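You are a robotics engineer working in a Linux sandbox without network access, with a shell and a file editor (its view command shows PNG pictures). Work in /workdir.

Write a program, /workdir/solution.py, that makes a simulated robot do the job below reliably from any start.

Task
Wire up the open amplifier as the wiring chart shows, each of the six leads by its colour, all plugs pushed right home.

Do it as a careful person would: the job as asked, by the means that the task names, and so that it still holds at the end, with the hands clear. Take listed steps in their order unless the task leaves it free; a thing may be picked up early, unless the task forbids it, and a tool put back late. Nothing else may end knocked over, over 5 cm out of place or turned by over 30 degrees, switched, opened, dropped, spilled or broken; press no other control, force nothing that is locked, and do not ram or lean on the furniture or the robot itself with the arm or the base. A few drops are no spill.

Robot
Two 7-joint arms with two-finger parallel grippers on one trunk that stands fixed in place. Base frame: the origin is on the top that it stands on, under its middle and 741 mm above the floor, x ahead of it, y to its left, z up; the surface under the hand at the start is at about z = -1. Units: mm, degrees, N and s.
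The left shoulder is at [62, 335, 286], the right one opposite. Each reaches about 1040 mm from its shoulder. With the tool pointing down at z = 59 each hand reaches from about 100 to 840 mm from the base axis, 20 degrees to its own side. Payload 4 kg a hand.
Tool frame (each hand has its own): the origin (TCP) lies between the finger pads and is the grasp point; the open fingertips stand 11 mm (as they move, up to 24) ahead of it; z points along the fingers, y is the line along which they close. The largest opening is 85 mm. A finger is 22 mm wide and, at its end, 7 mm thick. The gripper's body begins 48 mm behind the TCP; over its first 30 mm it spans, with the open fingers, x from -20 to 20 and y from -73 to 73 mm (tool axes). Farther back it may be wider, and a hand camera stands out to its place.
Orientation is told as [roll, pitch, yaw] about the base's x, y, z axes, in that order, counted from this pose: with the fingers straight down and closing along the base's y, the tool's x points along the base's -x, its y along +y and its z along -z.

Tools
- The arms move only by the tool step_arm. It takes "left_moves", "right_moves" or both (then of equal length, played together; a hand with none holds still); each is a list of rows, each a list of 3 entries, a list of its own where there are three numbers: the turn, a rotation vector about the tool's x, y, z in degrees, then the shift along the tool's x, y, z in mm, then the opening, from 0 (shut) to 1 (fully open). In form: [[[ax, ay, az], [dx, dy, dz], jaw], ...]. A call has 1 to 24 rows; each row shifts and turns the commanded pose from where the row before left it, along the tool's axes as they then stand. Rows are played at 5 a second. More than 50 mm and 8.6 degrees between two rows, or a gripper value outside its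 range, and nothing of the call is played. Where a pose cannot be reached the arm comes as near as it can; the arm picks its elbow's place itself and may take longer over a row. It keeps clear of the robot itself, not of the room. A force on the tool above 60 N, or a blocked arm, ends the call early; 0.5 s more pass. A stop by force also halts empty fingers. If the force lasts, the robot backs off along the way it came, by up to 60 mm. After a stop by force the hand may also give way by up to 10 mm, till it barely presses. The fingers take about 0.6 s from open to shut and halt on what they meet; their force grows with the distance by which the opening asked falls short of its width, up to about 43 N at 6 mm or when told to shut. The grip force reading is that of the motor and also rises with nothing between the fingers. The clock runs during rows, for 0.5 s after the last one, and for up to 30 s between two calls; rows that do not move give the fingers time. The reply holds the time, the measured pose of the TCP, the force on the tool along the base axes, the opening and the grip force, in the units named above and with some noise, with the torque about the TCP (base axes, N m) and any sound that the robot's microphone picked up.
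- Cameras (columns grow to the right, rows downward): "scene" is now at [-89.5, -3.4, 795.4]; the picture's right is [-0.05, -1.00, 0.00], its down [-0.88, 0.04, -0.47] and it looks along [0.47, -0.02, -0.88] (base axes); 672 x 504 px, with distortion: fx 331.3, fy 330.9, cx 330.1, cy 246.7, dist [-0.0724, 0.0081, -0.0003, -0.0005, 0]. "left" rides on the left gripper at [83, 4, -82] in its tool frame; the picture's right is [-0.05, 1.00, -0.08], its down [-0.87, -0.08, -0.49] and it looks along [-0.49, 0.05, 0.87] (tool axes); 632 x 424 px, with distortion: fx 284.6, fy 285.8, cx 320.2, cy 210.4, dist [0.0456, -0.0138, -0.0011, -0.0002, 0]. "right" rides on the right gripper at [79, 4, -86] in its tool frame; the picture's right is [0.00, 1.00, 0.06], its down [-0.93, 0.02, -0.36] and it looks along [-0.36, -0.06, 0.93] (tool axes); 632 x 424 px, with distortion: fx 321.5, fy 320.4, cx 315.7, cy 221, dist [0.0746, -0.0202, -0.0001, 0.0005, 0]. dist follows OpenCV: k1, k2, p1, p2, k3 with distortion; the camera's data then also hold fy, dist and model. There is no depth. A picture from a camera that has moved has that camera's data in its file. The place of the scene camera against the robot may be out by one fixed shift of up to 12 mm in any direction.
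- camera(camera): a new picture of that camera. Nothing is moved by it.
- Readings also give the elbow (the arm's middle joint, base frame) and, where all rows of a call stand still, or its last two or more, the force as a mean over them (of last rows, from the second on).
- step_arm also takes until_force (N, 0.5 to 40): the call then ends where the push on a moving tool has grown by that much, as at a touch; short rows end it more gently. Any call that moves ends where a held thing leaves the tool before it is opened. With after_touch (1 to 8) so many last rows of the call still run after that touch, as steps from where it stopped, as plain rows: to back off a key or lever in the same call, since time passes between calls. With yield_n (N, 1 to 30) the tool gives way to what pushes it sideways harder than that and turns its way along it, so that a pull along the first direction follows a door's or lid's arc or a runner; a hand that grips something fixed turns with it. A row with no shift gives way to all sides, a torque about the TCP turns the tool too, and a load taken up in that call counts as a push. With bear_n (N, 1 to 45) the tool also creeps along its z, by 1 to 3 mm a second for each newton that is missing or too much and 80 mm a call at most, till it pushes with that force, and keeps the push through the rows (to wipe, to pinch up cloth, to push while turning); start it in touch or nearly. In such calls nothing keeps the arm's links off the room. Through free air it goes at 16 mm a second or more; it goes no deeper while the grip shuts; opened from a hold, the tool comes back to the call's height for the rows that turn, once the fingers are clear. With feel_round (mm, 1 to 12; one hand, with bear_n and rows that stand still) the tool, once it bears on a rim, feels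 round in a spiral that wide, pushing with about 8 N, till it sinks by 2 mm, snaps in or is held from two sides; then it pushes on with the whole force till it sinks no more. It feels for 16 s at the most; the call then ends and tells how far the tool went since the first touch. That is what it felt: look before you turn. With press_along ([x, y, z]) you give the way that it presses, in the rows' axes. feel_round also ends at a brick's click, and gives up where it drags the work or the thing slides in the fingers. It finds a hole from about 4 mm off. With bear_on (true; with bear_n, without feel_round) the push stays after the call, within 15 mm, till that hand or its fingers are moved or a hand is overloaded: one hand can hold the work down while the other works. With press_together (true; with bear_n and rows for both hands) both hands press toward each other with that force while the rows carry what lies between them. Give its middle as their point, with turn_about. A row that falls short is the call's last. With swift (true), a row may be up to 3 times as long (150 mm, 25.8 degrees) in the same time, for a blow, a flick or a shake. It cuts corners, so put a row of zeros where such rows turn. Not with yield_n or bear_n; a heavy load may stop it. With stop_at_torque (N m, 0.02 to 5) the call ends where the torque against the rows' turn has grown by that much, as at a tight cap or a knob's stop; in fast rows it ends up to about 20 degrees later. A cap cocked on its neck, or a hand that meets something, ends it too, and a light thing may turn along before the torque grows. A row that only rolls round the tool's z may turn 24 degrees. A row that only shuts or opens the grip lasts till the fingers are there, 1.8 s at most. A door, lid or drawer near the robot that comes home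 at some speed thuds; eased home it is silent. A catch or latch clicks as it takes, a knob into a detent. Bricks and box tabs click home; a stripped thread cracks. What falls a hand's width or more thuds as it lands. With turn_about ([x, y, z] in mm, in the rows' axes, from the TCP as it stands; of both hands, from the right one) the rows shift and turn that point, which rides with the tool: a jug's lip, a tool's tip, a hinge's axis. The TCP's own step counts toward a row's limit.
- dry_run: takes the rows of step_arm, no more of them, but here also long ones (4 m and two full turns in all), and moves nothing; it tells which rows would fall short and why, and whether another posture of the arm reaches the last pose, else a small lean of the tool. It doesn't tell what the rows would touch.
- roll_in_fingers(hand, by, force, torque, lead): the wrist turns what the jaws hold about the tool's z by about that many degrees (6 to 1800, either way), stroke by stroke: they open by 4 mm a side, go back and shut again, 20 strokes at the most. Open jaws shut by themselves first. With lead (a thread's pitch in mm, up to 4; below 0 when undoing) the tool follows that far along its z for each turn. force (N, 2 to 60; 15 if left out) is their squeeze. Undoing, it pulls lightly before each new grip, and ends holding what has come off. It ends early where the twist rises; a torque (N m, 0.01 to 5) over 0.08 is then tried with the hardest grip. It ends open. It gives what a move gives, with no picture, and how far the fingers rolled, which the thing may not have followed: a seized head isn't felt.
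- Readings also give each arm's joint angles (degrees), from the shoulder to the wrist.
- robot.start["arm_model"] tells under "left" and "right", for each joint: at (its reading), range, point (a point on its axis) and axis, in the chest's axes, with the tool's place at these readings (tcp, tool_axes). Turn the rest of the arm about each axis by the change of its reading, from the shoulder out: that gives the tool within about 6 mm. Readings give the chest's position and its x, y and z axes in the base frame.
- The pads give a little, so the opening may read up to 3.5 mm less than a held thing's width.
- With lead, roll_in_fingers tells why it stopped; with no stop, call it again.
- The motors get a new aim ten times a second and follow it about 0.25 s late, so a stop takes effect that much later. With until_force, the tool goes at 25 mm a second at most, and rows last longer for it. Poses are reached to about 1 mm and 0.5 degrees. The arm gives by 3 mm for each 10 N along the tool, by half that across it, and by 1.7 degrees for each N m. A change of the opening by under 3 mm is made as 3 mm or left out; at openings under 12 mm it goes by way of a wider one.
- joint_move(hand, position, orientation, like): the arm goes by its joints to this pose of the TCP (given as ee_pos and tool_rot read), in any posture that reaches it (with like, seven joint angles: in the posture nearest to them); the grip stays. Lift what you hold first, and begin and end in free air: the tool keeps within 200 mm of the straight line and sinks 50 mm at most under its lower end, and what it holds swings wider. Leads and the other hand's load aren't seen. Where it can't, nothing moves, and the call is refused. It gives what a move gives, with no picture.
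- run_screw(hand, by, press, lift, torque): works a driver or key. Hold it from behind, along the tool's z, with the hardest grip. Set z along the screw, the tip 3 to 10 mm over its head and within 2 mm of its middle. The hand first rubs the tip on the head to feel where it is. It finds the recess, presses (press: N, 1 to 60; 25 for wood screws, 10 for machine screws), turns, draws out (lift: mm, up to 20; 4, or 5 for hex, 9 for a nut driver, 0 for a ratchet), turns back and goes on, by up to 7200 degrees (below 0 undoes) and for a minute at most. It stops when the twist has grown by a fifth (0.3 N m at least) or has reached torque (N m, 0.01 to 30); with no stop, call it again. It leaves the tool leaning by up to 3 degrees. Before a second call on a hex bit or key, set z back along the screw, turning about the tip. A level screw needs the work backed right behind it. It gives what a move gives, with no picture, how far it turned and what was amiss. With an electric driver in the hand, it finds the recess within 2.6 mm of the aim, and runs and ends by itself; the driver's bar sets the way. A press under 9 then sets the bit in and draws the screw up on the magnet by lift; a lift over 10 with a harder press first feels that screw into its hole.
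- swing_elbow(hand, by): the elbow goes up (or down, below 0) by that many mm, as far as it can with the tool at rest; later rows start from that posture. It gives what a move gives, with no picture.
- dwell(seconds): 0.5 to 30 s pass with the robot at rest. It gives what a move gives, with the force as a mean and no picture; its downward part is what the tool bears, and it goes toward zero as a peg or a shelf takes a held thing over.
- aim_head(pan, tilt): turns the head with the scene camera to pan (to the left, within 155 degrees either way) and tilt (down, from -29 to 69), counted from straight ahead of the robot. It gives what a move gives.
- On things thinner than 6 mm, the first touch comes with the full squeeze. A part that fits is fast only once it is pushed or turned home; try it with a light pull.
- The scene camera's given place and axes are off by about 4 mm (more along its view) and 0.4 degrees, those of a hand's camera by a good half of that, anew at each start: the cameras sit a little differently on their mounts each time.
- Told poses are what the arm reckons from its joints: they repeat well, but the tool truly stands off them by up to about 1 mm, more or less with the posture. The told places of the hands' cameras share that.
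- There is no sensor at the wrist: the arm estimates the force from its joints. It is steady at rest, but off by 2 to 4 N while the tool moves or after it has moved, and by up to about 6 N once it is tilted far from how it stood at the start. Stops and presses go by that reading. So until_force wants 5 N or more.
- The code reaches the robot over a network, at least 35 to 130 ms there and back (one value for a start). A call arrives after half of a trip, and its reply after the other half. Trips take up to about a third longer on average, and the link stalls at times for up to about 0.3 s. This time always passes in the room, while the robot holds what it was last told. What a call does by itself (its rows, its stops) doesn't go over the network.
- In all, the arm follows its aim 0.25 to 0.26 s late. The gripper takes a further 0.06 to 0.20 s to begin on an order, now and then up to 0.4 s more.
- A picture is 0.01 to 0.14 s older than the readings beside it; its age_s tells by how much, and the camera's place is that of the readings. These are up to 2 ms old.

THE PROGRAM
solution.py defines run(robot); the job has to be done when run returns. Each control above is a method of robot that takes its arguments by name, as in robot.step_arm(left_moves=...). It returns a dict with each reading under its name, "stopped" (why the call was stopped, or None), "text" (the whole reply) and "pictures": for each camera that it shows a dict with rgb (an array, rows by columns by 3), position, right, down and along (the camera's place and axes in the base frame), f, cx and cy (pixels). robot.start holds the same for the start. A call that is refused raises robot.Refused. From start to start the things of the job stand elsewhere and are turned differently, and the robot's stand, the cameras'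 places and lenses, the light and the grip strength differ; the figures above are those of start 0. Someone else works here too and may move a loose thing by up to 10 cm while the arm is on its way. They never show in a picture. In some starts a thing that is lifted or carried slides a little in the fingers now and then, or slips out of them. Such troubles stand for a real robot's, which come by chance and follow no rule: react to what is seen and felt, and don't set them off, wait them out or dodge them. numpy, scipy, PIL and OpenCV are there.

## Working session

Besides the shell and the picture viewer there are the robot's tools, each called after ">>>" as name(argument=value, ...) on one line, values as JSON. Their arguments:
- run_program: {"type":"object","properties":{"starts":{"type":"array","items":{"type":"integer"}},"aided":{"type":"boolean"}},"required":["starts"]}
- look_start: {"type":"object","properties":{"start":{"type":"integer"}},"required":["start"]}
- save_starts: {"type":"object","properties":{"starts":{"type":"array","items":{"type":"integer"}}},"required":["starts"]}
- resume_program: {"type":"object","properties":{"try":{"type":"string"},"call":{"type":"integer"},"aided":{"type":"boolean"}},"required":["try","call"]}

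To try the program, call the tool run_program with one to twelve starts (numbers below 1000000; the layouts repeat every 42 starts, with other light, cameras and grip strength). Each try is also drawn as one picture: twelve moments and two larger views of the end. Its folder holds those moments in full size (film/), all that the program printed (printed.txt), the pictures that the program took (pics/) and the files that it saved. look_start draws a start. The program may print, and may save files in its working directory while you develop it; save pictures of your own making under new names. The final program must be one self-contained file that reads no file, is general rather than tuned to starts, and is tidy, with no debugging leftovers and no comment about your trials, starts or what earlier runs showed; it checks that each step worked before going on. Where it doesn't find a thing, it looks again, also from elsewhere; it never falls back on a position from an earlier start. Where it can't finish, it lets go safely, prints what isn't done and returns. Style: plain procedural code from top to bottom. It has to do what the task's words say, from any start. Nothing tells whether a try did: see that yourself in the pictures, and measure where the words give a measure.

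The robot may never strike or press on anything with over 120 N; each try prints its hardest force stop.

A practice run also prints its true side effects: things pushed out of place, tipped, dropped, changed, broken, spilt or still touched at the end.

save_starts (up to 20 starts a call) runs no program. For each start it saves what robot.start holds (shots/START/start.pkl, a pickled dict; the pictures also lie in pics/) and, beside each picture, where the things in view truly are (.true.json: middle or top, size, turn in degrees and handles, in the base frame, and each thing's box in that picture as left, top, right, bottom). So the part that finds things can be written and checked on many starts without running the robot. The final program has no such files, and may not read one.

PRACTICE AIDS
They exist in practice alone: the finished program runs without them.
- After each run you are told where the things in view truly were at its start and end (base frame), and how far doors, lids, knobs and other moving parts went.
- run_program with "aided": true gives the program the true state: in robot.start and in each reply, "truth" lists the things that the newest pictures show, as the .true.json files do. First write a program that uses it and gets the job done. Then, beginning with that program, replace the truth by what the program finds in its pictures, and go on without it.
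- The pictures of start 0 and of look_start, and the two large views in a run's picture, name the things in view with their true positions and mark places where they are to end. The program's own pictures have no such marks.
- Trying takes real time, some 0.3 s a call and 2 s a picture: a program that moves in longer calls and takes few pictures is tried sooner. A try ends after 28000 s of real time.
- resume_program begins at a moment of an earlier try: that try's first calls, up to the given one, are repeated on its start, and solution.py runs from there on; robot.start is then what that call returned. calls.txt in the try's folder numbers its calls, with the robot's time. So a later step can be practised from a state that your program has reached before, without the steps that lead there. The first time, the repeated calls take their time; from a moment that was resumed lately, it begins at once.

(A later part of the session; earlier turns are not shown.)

>>> run_program(starts=[400,401,402,403,404,405,406,407,408,409,410,411])

```text
start 400: the program ran to its end; ended at 1648 s after 880 calls; force stops 0; side effects: none; picture: runs/042_start400/film.png
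truly, at the start (base frame, mm): yellow lead middle [224.0, 383.0, -6.0]; yellow plug middle [180.0, 324.0, -2.0], turned 163.0 degrees; yellow plug middle [247.0, 297.0, -2.0], turned 177.0 degrees; red lead middle [238.0, -230.0, -6.0]; red plug middle [250.0, -156.0, -2.0], turned 0.0 degrees; red plug middle [266.0, -160.0, -2.0], turned 141.0 degrees; white lead middle [339.0, 337.0, -6.0]; white plug middle [398.0, 253.0, -2.0], turned 62.0 degrees; white plug middle [391.0, 346.0, -2.0], turned 20.0 degrees; green lead middle [327.0, -280.0, -6.0]; green plug middle [339.0, -193.0, -2.0], turned 153.0 degrees; green plug middle [367.0, -224.0, -2.0], turned 162.0 degrees; blue lead middle [541.0, 402.0, -6.0]; blue plug middle [455.0, 361.0, -2.0], turned -52.0 degrees; blue plug middle [577.0, 319.0, -2.0], turned -179.0 degrees; purple lead middle [468.0, -302.0, -6.0]
truly, at the end (base frame, mm): yellow lead middle [425.0, 143.0, 90.0]; yellow plug middle [414.0, 88.0, 45.0], turned -140.0 degrees; yellow plug middle [414.0, 146.0, 45.0], turned -113.0 degrees; red lead middle [378.0, 37.0, 116.0]; red plug middle [414.0, 40.0, 45.0], turned 22.0 degrees; white lead middle [323.0, 156.0, 61.0]; white plug middle [329.0, 118.0, 43.0], turned 49.0 degrees; white plug middle [329.0, 180.0, 43.0], turned 79.0 degrees; green lead middle [337.0, 41.0, 116.0]; green plug middle [318.0, 19.0, 43.0], turned 50.0 degrees; green plug middle [329.0, 74.0, 43.0], turned -67.0 degrees; blue lead middle [348.0, -1.0, 92.0]; blue plug middle [414.0, -17.0, 45.0], turned -103.0 degrees; blue plug middle [329.0, -21.0, 45.0], turned -32.0 degrees; purple lead middle [358.0, -53.0, 89.0]; purple plug middle [415.0, -59.0, 45.0], turned 75.0 degrees

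start 401: the program ran to its end; ended at 2174 s after 1119 calls; force stops 0; side effects: none; picture: runs/042_start401/film.png
truly, at the start (base frame, mm): yellow lead middle [66.0, 190.0, 1.0]; yellow plug middle [119.0, 141.0, 5.0], turned -115.0 degrees; yellow plug middle [153.0, 193.0, 5.0], turned -112.0 degrees; red lead middle [38.0, -185.0, 1.0]; red plug middle [3.0, -120.0, 5.0], turned 176.0 degrees; red plug middle [74.0, -103.0, 5.0], turned 111.0 degrees; white lead middle [206.0, 293.0, 1.0]; white plug middle [210.0, 227.0, 5.0], turned -143.0 degrees; white plug middle [253.0, 218.0, 5.0], turned -148.0 degrees; green lead middle [216.0, -275.0, 1.0]; green plug middle [285.0, -203.0, 5.0], turned 114.0 degrees; green plug middle [278.0, -280.0, 5.0], turned 118.0 degrees; blue lead middle [378.0, 290.0, 1.0]; blue plug middle [295.0, 223.0, 5.0], turned -33.0 degrees; blue plug middle [444.0, 226.0, 5.0], turned 4.0 degrees; purple lead middle [345.0, -311.0, 1.0]
truly, at the end (base frame, mm): yellow lead middle [296.0, 75.0, 105.0]; yellow plug middle [302.0, 80.0, 53.0], turned -148.0 degrees; yellow plug middle [300.0, 21.0, 53.0], turned -60.0 degrees; red lead middle [251.0, -52.0, 75.0]; white lead middle [191.0, 95.0, 82.0]; white plug middle [214.0, 54.0, 50.0], turned 116.0 degrees; white plug middle [217.0, 117.0, 50.0], turned -74.0 degrees; green lead middle [187.0, -44.0, 83.0]; green plug middle [213.0, 9.0, 51.0], turned -34.0 degrees; green plug middle [199.0, -46.0, 50.0], turned -109.0 degrees; blue lead middle [235.0, -95.0, 67.0]; blue plug middle [296.0, -85.0, 53.0], turned 113.0 degrees; purple lead middle [232.0, -114.0, 73.0]; purple plug middle [208.0, -129.0, 53.0], turned 0.0 degrees

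start 402: the program ran to its end; ended at 1787 s after 935 calls; force stops 0; side effects: none; picture: runs/042_start402/film.png
truly, at the start (base frame, mm): yellow lead middle [284.0, 340.0, -4.0]; yellow plug middle [244.0, 280.0, -1.0], turned 0.0 degrees; yellow plug middle [295.0, 260.0, -1.0], turned -168.0 degrees; red lead middle [188.0, -279.0, -4.0]; red plug middle [166.0, -225.0, -1.0], turned -6.0 degrees; red plug middle [188.0, -191.0, -1.0], turned 19.0 degrees; white lead middle [392.0, 347.0, -4.0]; white plug middle [357.0, 275.0, -1.0], turned -13.0 degrees; white plug middle [393.0, 273.0, -1.0], turned -31.0 degrees; green lead middle [434.0, -248.0, -5.0]; green plug middle [351.0, -207.0, -1.0], turned -135.0 degrees; green plug middle [470.0, -157.0, -1.0], turned -8.0 degrees; blue lead middle [463.0, 319.0, -4.0]; blue plug middle [441.0, 254.0, -1.0], turned -176.0 degrees; blue plug middle [481.0, 237.0, -1.0], turned 174.0 degrees; purple lead middle [546.0, -235.0, -4.0]
truly, at the end (base frame, mm): yellow lead middle [330.0, 109.0, 52.0]; yellow plug middle [353.0, 66.0, 47.0], turned -54.0 degrees; yellow plug middle [350.0, 125.0, 47.0], turned -108.0 degrees; red lead middle [306.0, 24.0, 77.0]; red plug middle [355.0, 18.0, 47.0], turned -162.0 degrees; red plug middle [302.0, -6.0, 47.0], turned 117.0 degrees; white lead middle [235.0, 122.0, 107.0]; white plug middle [266.0, 92.0, 45.0], turned 7.0 degrees; white plug middle [263.0, 155.0, 45.0], turned -3.0 degrees; green lead middle [281.0, 40.0, 90.0]; green plug middle [259.0, -8.0, 45.0], turned -106.0 degrees; green plug middle [268.0, 47.0, 45.0], turned 167.0 degrees; blue lead middle [298.0, -16.0, 84.0]; blue plug middle [358.0, -39.0, 47.0], turned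 -93.0 degrees; blue plug middle [273.0, -48.0, 47.0], turned -30.0 degrees; purple lead middle [306.0, -100.0, 108.0]

start 403: the program ran to its end; ended at 2150 s after 1144 calls; force stops 0; side effects: none; picture: runs/042_start403/film.png
truly, at the start (base frame, mm): yellow lead middle [83.0, 225.0, -3.0]; yellow plug middle [116.0, 162.0, 1.0], turned -137.0 degrees; yellow plug middle [147.0, 172.0, 1.0], turned -147.0 degrees; red lead middle [115.0, -181.0, -3.0]; red plug middle [137.0, -103.0, 1.0], turned 141.0 degrees; red plug middle [168.0, -128.0, 1.0], turned -32.0 degrees; white lead middle [281.0, 256.0, -3.0]; white plug middle [329.0, 186.0, 1.0], turned 52.0 degrees; white plug middle [344.0, 215.0, 1.0], turned 159.0 degrees; green lead middle [246.0, -316.0, -3.0]; green plug middle [275.0, -240.0, 1.0], turned 138.0 degrees; green plug middle [307.0, -263.0, 1.0], turned -28.0 degrees; blue lead middle [458.0, 336.0, -3.0]; blue plug middle [444.0, 269.0, 1.0], turned -155.0 degrees; blue plug middle [502.0, 256.0, 1.0], turned 179.0 degrees; purple lead middle [438.0, -309.0, -3.0]
truly, at the end (base frame, mm): yellow lead middle [354.0, 79.0, 96.0]; yellow plug middle [369.0, 21.0, 54.0], turned -106.0 degrees; yellow plug middle [372.0, 86.0, 54.0], turned -86.0 degrees; red lead middle [323.0, -53.0, 105.0]; red plug middle [366.0, -33.0, 54.0], turned 135.0 degrees; red plug middle [305.0, -53.0, 55.0], turned 157.0 degrees; white lead middle [296.0, 107.0, 64.0]; white plug middle [275.0, 59.0, 52.0], turned 179.0 degrees; white plug middle [278.0, 128.0, 52.0], turned 98.0 degrees; green lead middle [268.0, -51.0, 107.0]; green plug middle [273.0, 9.0, 52.0], turned -34.0 degrees; green plug middle [258.0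, -51.0, 52.0], turned -100.0 degrees; blue lead middle [294.0, -82.0, 107.0]; blue plug middle [363.0, -95.0, 54.0], turned -113.0 degrees; blue plug middle [269.0, -97.0, 54.0], turned -27.0 degrees; purple lead middle [313.0, -167.0, 75.0]

start 404: the program ran to its end; ended at 1839 s after 967 calls; force stops 0; side effects: none; picture: runs/042_start404/film.png
truly, at the start (base frame, mm): yellow lead middle [153.0, 341.0, -3.0]; yellow plug middle [130.0, 280.0, 1.0], turned -24.0 degrees; yellow plug middle [190.0, 267.0, 1.0], turned -166.0 degrees; red lead middle [200.0, -234.0, -3.0]; red plug middle [161.0, -193.0, 1.0], turned 41.0 degrees; red plug middle [149.0, -164.0, 1.0], turned 55.0 degrees; white lead middle [205.0, 370.0, -3.0]; white plug middle [261.0, 311.0, 1.0], turned 63.0 degrees; white plug middle [279.0, 357.0, 1.0], turned -101.0 degrees; green lead middle [332.0, -230.0, -3.0]; green plug middle [334.0, -138.0, 1.0], turned 156.0 degrees; green plug middle [385.0, -184.0, 1.0], turned -22.0 degrees; blue lead middle [418.0, 387.0, -3.0]; blue plug middle [375.0, 325.0, 1.0], turned -7.0 degrees; blue plug middle [406.0, 313.0, 1.0], turned 137.0 degrees; purple lead middle [458.0, -193.0, -3.0]
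truly, at the end (base frame, mm): yellow lead middle [382.0, 180.0, 67.0]; yellow plug middle [346.0, 188.0, 46.0], turned -101.0 degrees; yellow plug middle [356.0, 133.0, 46.0], turned -102.0 degrees; red lead middle [320.0, 89.0, 59.0]; red plug middle [317.0, 60.0, 46.0], turned 117.0 degrees; white lead middle [246.0, 157.0, 63.0]; white plug middle [271.0, 147.0, 44.0], turned -36.0 degrees; white plug middle [260.0, 205.0, 44.0], turned -146.0 degrees; green lead middle [301.0, 94.0, 93.0]; green plug middle [277.0, 52.0, 44.0], turned 89.0 degrees; green plug middle [279.0, 105.0, 44.0], turned -33.0 degrees; blue lead middle [319.0, 17.0, 55.0]; blue plug middle [295.0, 16.0, 46.0], turned -38.0 degrees; blue plug middle [374.0, 35.0, 46.0], turned 66.0 degrees; purple lead middle [339.0, -35.0, 108.0]; purple plug middle [382.0, -5.0, 46.0], turned 162.0 degrees

start 405: the program ran to its end; ended at 1784 s after 911 calls; force stops 0; side effects: none; picture: runs/042_start405/film.png
truly, at the start (base frame, mm): yellow lead middle [214.0, 341.0, 1.0]; yellow plug middle [251.0, 272.0, 5.0], turned 38.0 degrees; yellow plug middle [209.0, 277.0, 5.0], turned -163.0 degrees; red lead middle [144.0, -212.0, 1.0]; red plug middle [143.0, -124.0, 5.0], turned 174.0 degrees; red plug middle [206.0, -169.0, 5.0], turned -22.0 degrees; white lead middle [384.0, 377.0, 1.0]; white plug middle [310.0, 363.0, 5.0], turned 125.0 degrees; white plug middle [362.0, 278.0, 5.0], turned 151.0 degrees; green lead middle [283.0, -246.0, 1.0]; green plug middle [228.0, -171.0, 5.0], turned -161.0 degrees; green plug middle [309.0, -173.0, 5.0], turned 177.0 degrees; blue lead middle [500.0, 394.0, 1.0]; blue plug middle [430.0, 353.0, 5.0], turned -49.0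 degrees; blue plug middle [479.0, 317.0, 5.0], turned 142.0 degrees; purple lead middle [364.0, -234.0, 1.0]
truly, at the end (base frame, mm): yellow lead middle [303.0, 131.0, 81.0]; yellow plug middle [309.0, 110.0, 54.0], turned 130.0 degrees; yellow plug middle [311.0, 169.0, 53.0], turned -113.0 degrees; red lead middle [281.0, 71.0, 60.0]; red plug middle [251.0, 40.0, 53.0], turned 110.0 degrees; red plug middle [307.0, 59.0, 54.0], turned 143.0 degrees; white lead middle [187.0, 183.0, 82.0]; white plug middle [222.0, 143.0, 51.0], turned -61.0 degrees; white plug middle [224.0, 207.0, 51.0], turned -21.0 degrees; green lead middle [250.0, 73.0, 81.0]; green plug middle [207.0, 42.0, 51.0], turned 112.0 degrees; green plug middle [221.0, 97.0, 51.0], turned -19.0 degrees; blue lead middle [238.0, 7.0, 100.0]; blue plug middle [306.0, 2.0, 53.0], turned -85.0 degrees; blue plug middle [218.0, -1.0, 53.0], turned -21.0 degrees; purple lead middle [252.0, -68.0, 97.0]

start 406: the program ran to its end; ended at 2091 s after 1100 calls; force stops 0; side effects: none; picture: runs/042_start406/film.png
truly, at the start (base frame, mm): yellow lead middle [158.0, 333.0, -1.0]; yellow plug middle [138.0, 229.0, 2.0], turned 13.0 degrees; yellow plug middle [200.0, 305.0, 2.0], turned -19.0 degrees; red lead middle [235.0, -259.0, -1.0]; red plug middle [232.0, -179.0, 2.0], turned 143.0 degrees; red plug middle [295.0, -202.0, 2.0], turned -42.0 degrees; white lead middle [281.0, 341.0, -1.0]; white plug middle [230.0, 272.0, 2.0], turned -32.0 degrees; white plug middle [299.0, 263.0, 2.0], turned 26.0 degrees; green lead middle [326.0, -318.0, -1.0]; green plug middle [290.0, -245.0, 2.0], turned 171.0 degrees; green plug middle [381.0, -242.0, 2.0],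 turned -18.0 degrees; blue lead middle [436.0, 367.0, -1.0]; blue plug middle [441.0, 304.0, 2.0], turned -146.0 degrees; blue plug middle [473.0, 288.0, 2.0], turned 23.0 degrees; purple lead middle [458.0, -299.0, 4.0]
truly, at the end (base frame, mm): yellow lead middle [285.0, 111.0, 88.0]; yellow plug middle [304.0, 58.0, 53.0], turned -76.0 degrees; yellow plug middle [303.0, 119.0, 53.0], turned -103.0 degrees; red lead middle [256.0, -19.0, 92.0]; red plug middle [305.0, 7.0, 53.0], turned -56.0 degrees; red plug middle [248.0, -16.0, 53.0], turned 178.0 degrees; white lead middle [192.0, 121.0, 72.0]; white plug middle [213.0, 88.0, 50.0], turned -12.0 degrees; white plug middle [212.0, 153.0, 50.0], turned -172.0 degrees; green lead middle [214.0, 5.0, 98.0]; green plug middle [214.0, 40.0, 50.0], turned -30.0 degrees; green plug middle [203.0, -17.0, 50.0], turned -151.0 degrees; blue lead middle [242.0, -68.0, 104.0]; blue plug middle [216.0, -60.0, 53.0], turned -12.0 degrees; blue plug middle [306.0, -53.0, 53.0], turned 78.0 degrees; purple lead middle [257.0, -75.0, 65.0]

start 407: the program ran to its end; ended at 1877 s after 979 calls; force stops 0; side effects: none; picture: runs/042_start407/film.png
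truly, at the start (base frame, mm): yellow lead middle [212.0, 317.0, -7.0]; yellow plug middle [131.0, 275.0, -3.0], turned -9.0 degrees; yellow plug middle [244.0, 227.0, -3.0], turned 153.0 degrees; red lead middle [171.0, -248.0, -7.0]; red plug middle [148.0, -169.0, -3.0], turned 171.0 degrees; red plug middle [239.0, -189.0, -3.0], turned 110.0 degrees; white lead middle [417.0, 336.0, -7.0]; white plug middle [355.0, 299.0, -3.0], turned -63.0 degrees; white plug middle [417.0, 242.0, -3.0], turned 174.0 degrees; green lead middle [385.0, -279.0, -7.0]; green plug middle [314.0, -271.0, -3.0], turned 65.0 degrees; green plug middle [315.0, -220.0, -3.0], turned 71.0 degrees; blue lead middle [479.0, 320.0, -7.0]; blue plug middle [499.0, 243.0, -3.0], turned 33.0 degrees; blue plug middle [532.0, 264.0, -3.0], turned 46.0 degrees; purple lead middle [475.0, -273.0, -7.0]
truly, at the end (base frame, mm): yellow lead middle [407.0, 103.0, 99.0]; yellow plug middle [400.0, 48.0, 49.0], turned -120.0 degrees; yellow plug middle [405.0, 112.0, 49.0], turned -109.0 degrees; red lead middle [359.0, 5.0, 108.0]; red plug middle [336.0, -23.0, 49.0], turned -162.0 degrees; red plug middle [397.0, -5.0, 49.0], turned -45.0 degrees; white lead middle [335.0, 96.0, 85.0]; white plug middle [309.0, 87.0, 46.0], turned -9.0 degrees; white plug middle [314.0, 155.0, 46.0], turned 69.0 degrees; green lead middle [323.0, -19.0, 90.0]; green plug middle [289.0, -20.0, 47.0], turned 30.0 degrees; green plug middle [306.0, 39.0, 47.0], turned -81.0 degrees; blue lead middle [329.0, -37.0, 88.0]; blue plug middle [392.0, -66.0, 49.0], turned -125.0 degrees; blue plug middle [299.0, -65.0, 49.0], turned -12.0 degrees; purple lead middle [339.0, -77.0, 102.0]

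start 408: the program ran to its end; ended at 1655 s after 860 calls; force stops 0; side effects: none; picture: runs/042_start408/film.png
truly, at the start (base frame, mm): yellow lead middle [215.0, 427.0, 2.0]; yellow plug middle [168.0, 350.0, 6.0], turned -172.0 degrees; yellow plug middle [267.0, 362.0, 6.0], turned -9.0 degrees; red lead middle [146.0, -196.0, 2.0]; red plug middle [95.0, -128.0, 6.0], turned -163.0 degrees; red plug middle [203.0, -123.0, 6.0], turned -27.0 degrees; white lead middle [369.0, 425.0, 2.0]; white plug middle [330.0, 352.0, 6.0], turned -5.0 degrees; white plug middle [417.0, 347.0, 6.0], turned -150.0 degrees; green lead middle [350.0, -246.0, 2.0]; green plug middle [326.0, -156.0, 6.0], turned 177.0 degrees; green plug middle [382.0, -182.0, 6.0], turned 96.0 degrees; blue lead middle [503.0, 418.0, 2.0]; blue plug middle [477.0, 356.0, 6.0], turned 5.0 degrees; blue plug middle [514.0, 330.0, 6.0], turned 173.0 degrees; purple lead middle [495.0, -155.0, 2.0]
truly, at the end (base frame, mm): yellow lead middle [394.0, 185.0, 107.0]; yellow plug middle [395.0, 130.0, 59.0], turned -132.0 degrees; yellow plug middle [395.0, 194.0, 59.0], turned -106.0 degrees; red lead middle [342.0, 83.0, 120.0]; red plug middle [396.0, 76.0, 59.0], turned 148.0 degrees; red plug middle [336.0, 53.0, 59.0], turned 155.0 degrees; white lead middle [287.0, 205.0, 77.0]; white plug middle [300.0, 230.0, 56.0], turned 74.0 degrees; white plug middle [301.0, 162.0, 56.0], turned -124.0 degrees; green lead middle [290.0, 98.0, 64.0]; green plug middle [302.0, 113.0, 56.0], turned 31.0 degrees; green plug middle [289.0, 52.0, 56.0], turned 108.0 degrees; blue lead middle [332.0, 38.0, 96.0]; blue plug middle [397.0, 14.0, 59.0], turned -104.0 degrees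; blue plug middle [303.0, 8.0, 59.0], turned -43.0 degrees; purple lead middle [344.0, -43.0, 70.0]

start 409: the program ran to its end; ended at 2093 s after 1100 calls; force stops 0; side effects: none; picture: runs/042_start409/film.png
truly, at the start (base frame, mm): yellow plug middle [224.0, 379.0, 6.0], turned 77.0 degrees; yellow plug middle [215.0, 440.0, 6.0], turned -135.0 degrees; red lead middle [196.0, -190.0, 2.0]; red plug middle [248.0, -161.0, 6.0], turned -72.0 degrees; red plug middle [232.0, -116.0, 6.0], turned -22.0 degrees; white lead middle [292.0, 462.0, 2.0]; white plug middle [322.0, 374.0, 6.0], turned -147.0 degrees; white plug middle [303.0, 423.0, 6.0], turned -22.0 degrees; green lead middle [405.0, -161.0, 4.0]; green plug middle [354.0, -86.0, 6.0], turned 29.0 degrees; green plug middle [436.0, -85.0, 6.0], turned 6.0 degrees; blue lead middle [396.0, 450.0, 2.0]; blue plug middle [426.0, 382.0, 6.0], turned -136.0 degrees; blue plug middle [443.0, 389.0, 6.0], turned -169.0 degrees; purple lead middle [453.0, -208.0, 2.0]; purple plug middle [430.0, -135.0, 6.0], turned 0.0 degrees
truly, at the end (base frame, mm): yellow lead middle [352.0, 203.0, 99.0]; yellow plug middle [364.0, 146.0, 57.0], turned -114.0 degrees; yellow plug middle [363.0, 209.0, 58.0], turned -59.0 degrees; red lead middle [325.0, 100.0, 66.0]; red plug middle [308.0, 70.0, 58.0], turned 110.0 degrees; red plug middle [366.0, 94.0, 57.0], turned 141.0 degrees; white lead middle [286.0, 224.0, 73.0]; white plug middle [271.0, 176.0, 55.0], turned 44.0 degrees; white plug middle [269.0, 243.0, 55.0], turned 77.0 degrees; green lead middle [301.0, 96.0, 97.0]; green plug middle [261.0, 69.0, 55.0], turned 108.0 degrees; green plug middle [272.0, 128.0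, 55.0], turned -97.0 degrees; blue lead middle [299.0, 45.0, 110.0]; blue plug middle [275.0, 25.0, 57.0], turned 123.0 degrees; blue plug middle [367.0, 33.0, 57.0], turned 49.0 degrees; purple lead middle [310.0, 21.0, 96.0]

start 410: the program ran to its end; ended at 1627 s after 859 calls; force stops 0; side effects: none; picture: runs/042_start410/film.png
truly, at the start (base frame, mm): yellow lead middle [159.0, 296.0, -4.0]; yellow plug middle [155.0, 212.0, -1.0], turned -151.0 degrees; yellow plug middle [212.0, 245.0, -1.0], turned -149.0 degrees; red lead middle [147.0, -279.0, -3.0]; red plug middle [170.0, -205.0, -1.0], turned -16.0 degrees; red plug middle [128.0, -217.0, -1.0], turned 1.0 degrees; white lead middle [289.0, 282.0, -4.0]; white plug middle [280.0, 201.0, -1.0], turned 16.0 degrees; white plug middle [312.0, 211.0, -1.0], turned 161.0 degrees; green lead middle [364.0, -297.0, -4.0]; green plug middle [312.0, -237.0, -1.0], turned -164.0 degrees; green plug middle [348.0, -220.0, -1.0], turned 36.0 degrees; blue lead middle [348.0, 286.0, -4.0]; blue plug middle [349.0, 190.0, -1.0], turned -15.0 degrees; blue plug middle [421.0, 278.0, -1.0], turned -125.0 degrees; purple lead middle [448.0, -276.0, -4.0]
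truly, at the end (base frame, mm): yellow lead middle [281.0, 50.0, 71.0]; yellow plug middle [298.0, 76.0, 45.0], turned -107.0 degrees; yellow plug middle [310.0, 21.0, 46.0], turned 126.0 degrees; red lead middle [303.0, -16.0, 68.0]; red plug middle [273.0, -57.0, 45.0], turned -70.0 degrees; red plug middle [320.0, -26.0, 45.0], turned -2.0 degrees; white lead middle [229.0, 90.0, 76.0]; white plug middle [222.0, 31.0, 43.0], turned -128.0 degrees; white plug middle [209.0, 91.0, 43.0], turned -102.0 degrees; green lead middle [266.0, -45.0, 88.0]; green plug middle [232.0, -66.0, 43.0], turned 46.0 degrees; green plug middle [232.0, -11.0, 43.0], turned -144.0 degrees; blue lead middle [287.0, -106.0, 108.0]; blue plug middle [252.0, -102.0, 45.0], turned -15.0 degrees; blue plug middle [332.0, -79.0, 45.0], turned -29.0 degrees; purple lead middle [295.0, -136.0, 57.0]

start 411: the program ran to its end; ended at 2014 s after 1143 calls; force stops 0; side effects: none; picture: runs/042_start411/film.png
truly, at the start (base frame, mm): yellow lead middle [88.0, 541.0, -5.0]; red lead middle [99.0, 24.0, -5.0]; red plug middle [88.0, 91.0, -2.0], turned -56.0 degrees; red plug middle [185.0, 72.0, -2.0], turned -10.0 degrees; white lead middle [255.0, 581.0, -5.0]; white plug middle [286.0, 497.0, -2.0], turned 51.0 degrees; white plug middle [329.0, 559.0, -2.0], turned 167.0 degrees; green lead middle [260.0, -25.0, -2.0]; green plug middle [295.0, 51.0, -1.0], turned -178.0 degrees; green plug middle [276.0, 40.0, -2.0], turned 172.0 degrees; blue lead middle [401.0, 553.0, -5.0]; blue plug middle [335.0, 514.0, -2.0], turned -31.0 degrees; blue plug middle [396.0, 463.0, -2.0], turned 154.0 degrees; purple lead middle [385.0, -79.0, -5.0]; purple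 plug middle [353.0, 16.0, -2.0], turned 179.0 degrees; purple plug middle [438.0, -36.0, -2.0], turned -179.0 degrees
truly, at the end (base frame, mm): yellow lead middle [318.0, 322.0, 68.0]; yellow plug middle [338.0, 282.0, 47.0], turned 107.0 degrees; red lead middle [288.0, 254.0, 81.0]; red plug middle [336.0, 233.0, 46.0], turned 148.0 degrees; white lead middle [222.0, 348.0, 86.0]; white plug middle [254.0, 317.0, 44.0], turned 8.0 degrees; green lead middle [277.0, 229.0, 90.0]; green plug middle [251.0, 272.0, 44.0], turned 110.0 degrees; green plug middle [237.0, 218.0, 44.0], turned -150.0 degrees; blue lead middle [274.0, 175.0, 62.0]; purple lead middle [267.0, 157.0, 96.0]; purple plug middle [244.0, 135.0, 47.0], turned 114.0 degrees; purple plug middle [330.0, 133.0, 47.0], turned 74.0 degrees
```

```bash
cd /workdir; for d in runs/042_*; do echo "$d printed: $(cat $d/printed.txt | wc -c) pics $(ls $d/pics | wc -l) snaps $(grep -c snap $d/calls.txt) pops $(grep -c pop $d/calls.txt) thud $(grep -c thud $d/calls.txt)"; done; ls runs/042_start400 runs/042_start400/film; tail -5 runs/042_start400/calls.txt; ls runs/042_start400/pics | tail -8
```

```text
runs/042_start400 printed: 0 pics 254 snaps 0 pops 0 thud 0
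runs/042_start401 printed: 0 pics 320 snaps 0 pops 0 thud 0
runs/042_start402 printed: 0 pics 272 snaps 0 pops 0 thud 0
runs/042_start403 printed: 0 pics 340 snaps 0 pops 0 thud 0
runs/042_start404 printed: 0 pics 272 snaps 0 pops 0 thud 0
runs/042_start405 printed: 0 pics 274 snaps 0 pops 0 thud 0
runs/042_start406 printed: 0 pics 330 snaps 0 pops 0 thud 0
runs/042_start407 printed: 0 pics 290 snaps 0 pops 0 thud 0
runs/042_start408 printed: 0 pics 250 snaps 0 pops 0 thud 0
runs/042_start409 printed: 0 pics 314 snaps 0 pops 0 thud 0
runs/042_start410 printed: 0 pics 248 snaps 0 pops 0 thud 0
runs/042_start411 printed: 0 pics 288 snaps 0 pops 0 thud 0
runs/042_start400:
calls.txt
film
film.png
pics
printed.txt
solution.py

runs/042_start400/film:
00_0s.png
01_43s.png
02_119s.png
03_177s.png
04_258s.png
05_366s.png
06_529s.png
07_736s.png
08_1033s.png
09_1221s.png
10_1436s.png
11_1648s.png
876 1642.3 s joint_move
877 1642.3 s camera
878 1643.6 s joint_move
879 1643.6 s camera
880 1647.8 s joint_move
921_right.json
921_right.png
929_right.json
929_right.png
931_right.json
931_right.png
933_right.json
933_right.png
```

View /workdir/runs/042_start401/film.png

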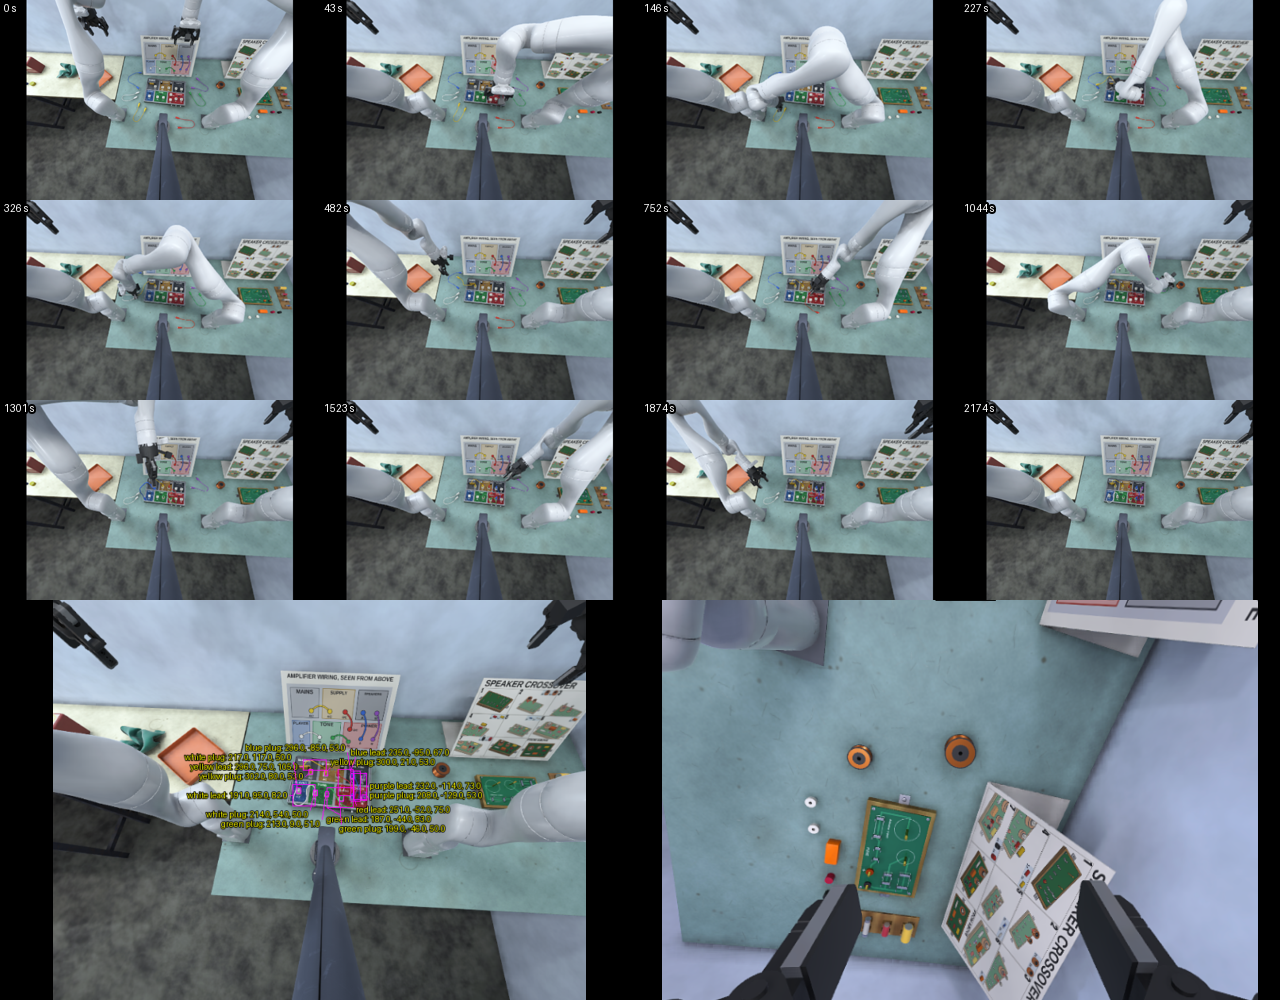

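```bash
cd /workdir; cat > dev/last.py <<'E'
import sys,glob,cv2,numpy as np,os
n=int(sys.argv[1]);rows=[]
for d in sys.argv[3:]:
    fs=sorted(glob.glob('runs/%s/pics/*.png'%d),key=lambda f:int(os.path.basename(f).split('_')[0]))[-n:]
    ims=[]
    for f in fs:
        im=cv2.imread(f)[:380,76:556].copy();cv2.putText(im,d[-3:]+' '+os.path.basename(f),(4,16),0,0.55,(0,255,255),2);ims.append(im)
    rows.append(np.hstack(ims))
cv2.imwrite(sys.argv[2],np.vstack(rows))
E
python dev/last.py 4 /tmp/a.png 042_start400 042_start401 042_start402 042_start403
python dev/last.py 4 /tmp/b.png 042_start404 042_start405 042_start406 042_start407
python dev/last.py 4 /tmp/c.png 042_start408 042_start409 042_start410 042_start411; cat runs/042_start400/pics/933_right.json
```

```text
{"position": [227.2, 118.0, 303.8], "right": [0.5429, 0.8247, 0.1586], "down": [0.6723, -0.54, 0.5064], "along": [0.5033, -0.1683, -0.8476], "f": 321.1, "cx": 318.5, "cy": 208.0, "fy": 321.2, "dist": [0.0329, 0.0029, -0.0002, 0.0011, 0], "model": "radial", "age_s": 0.093}
```

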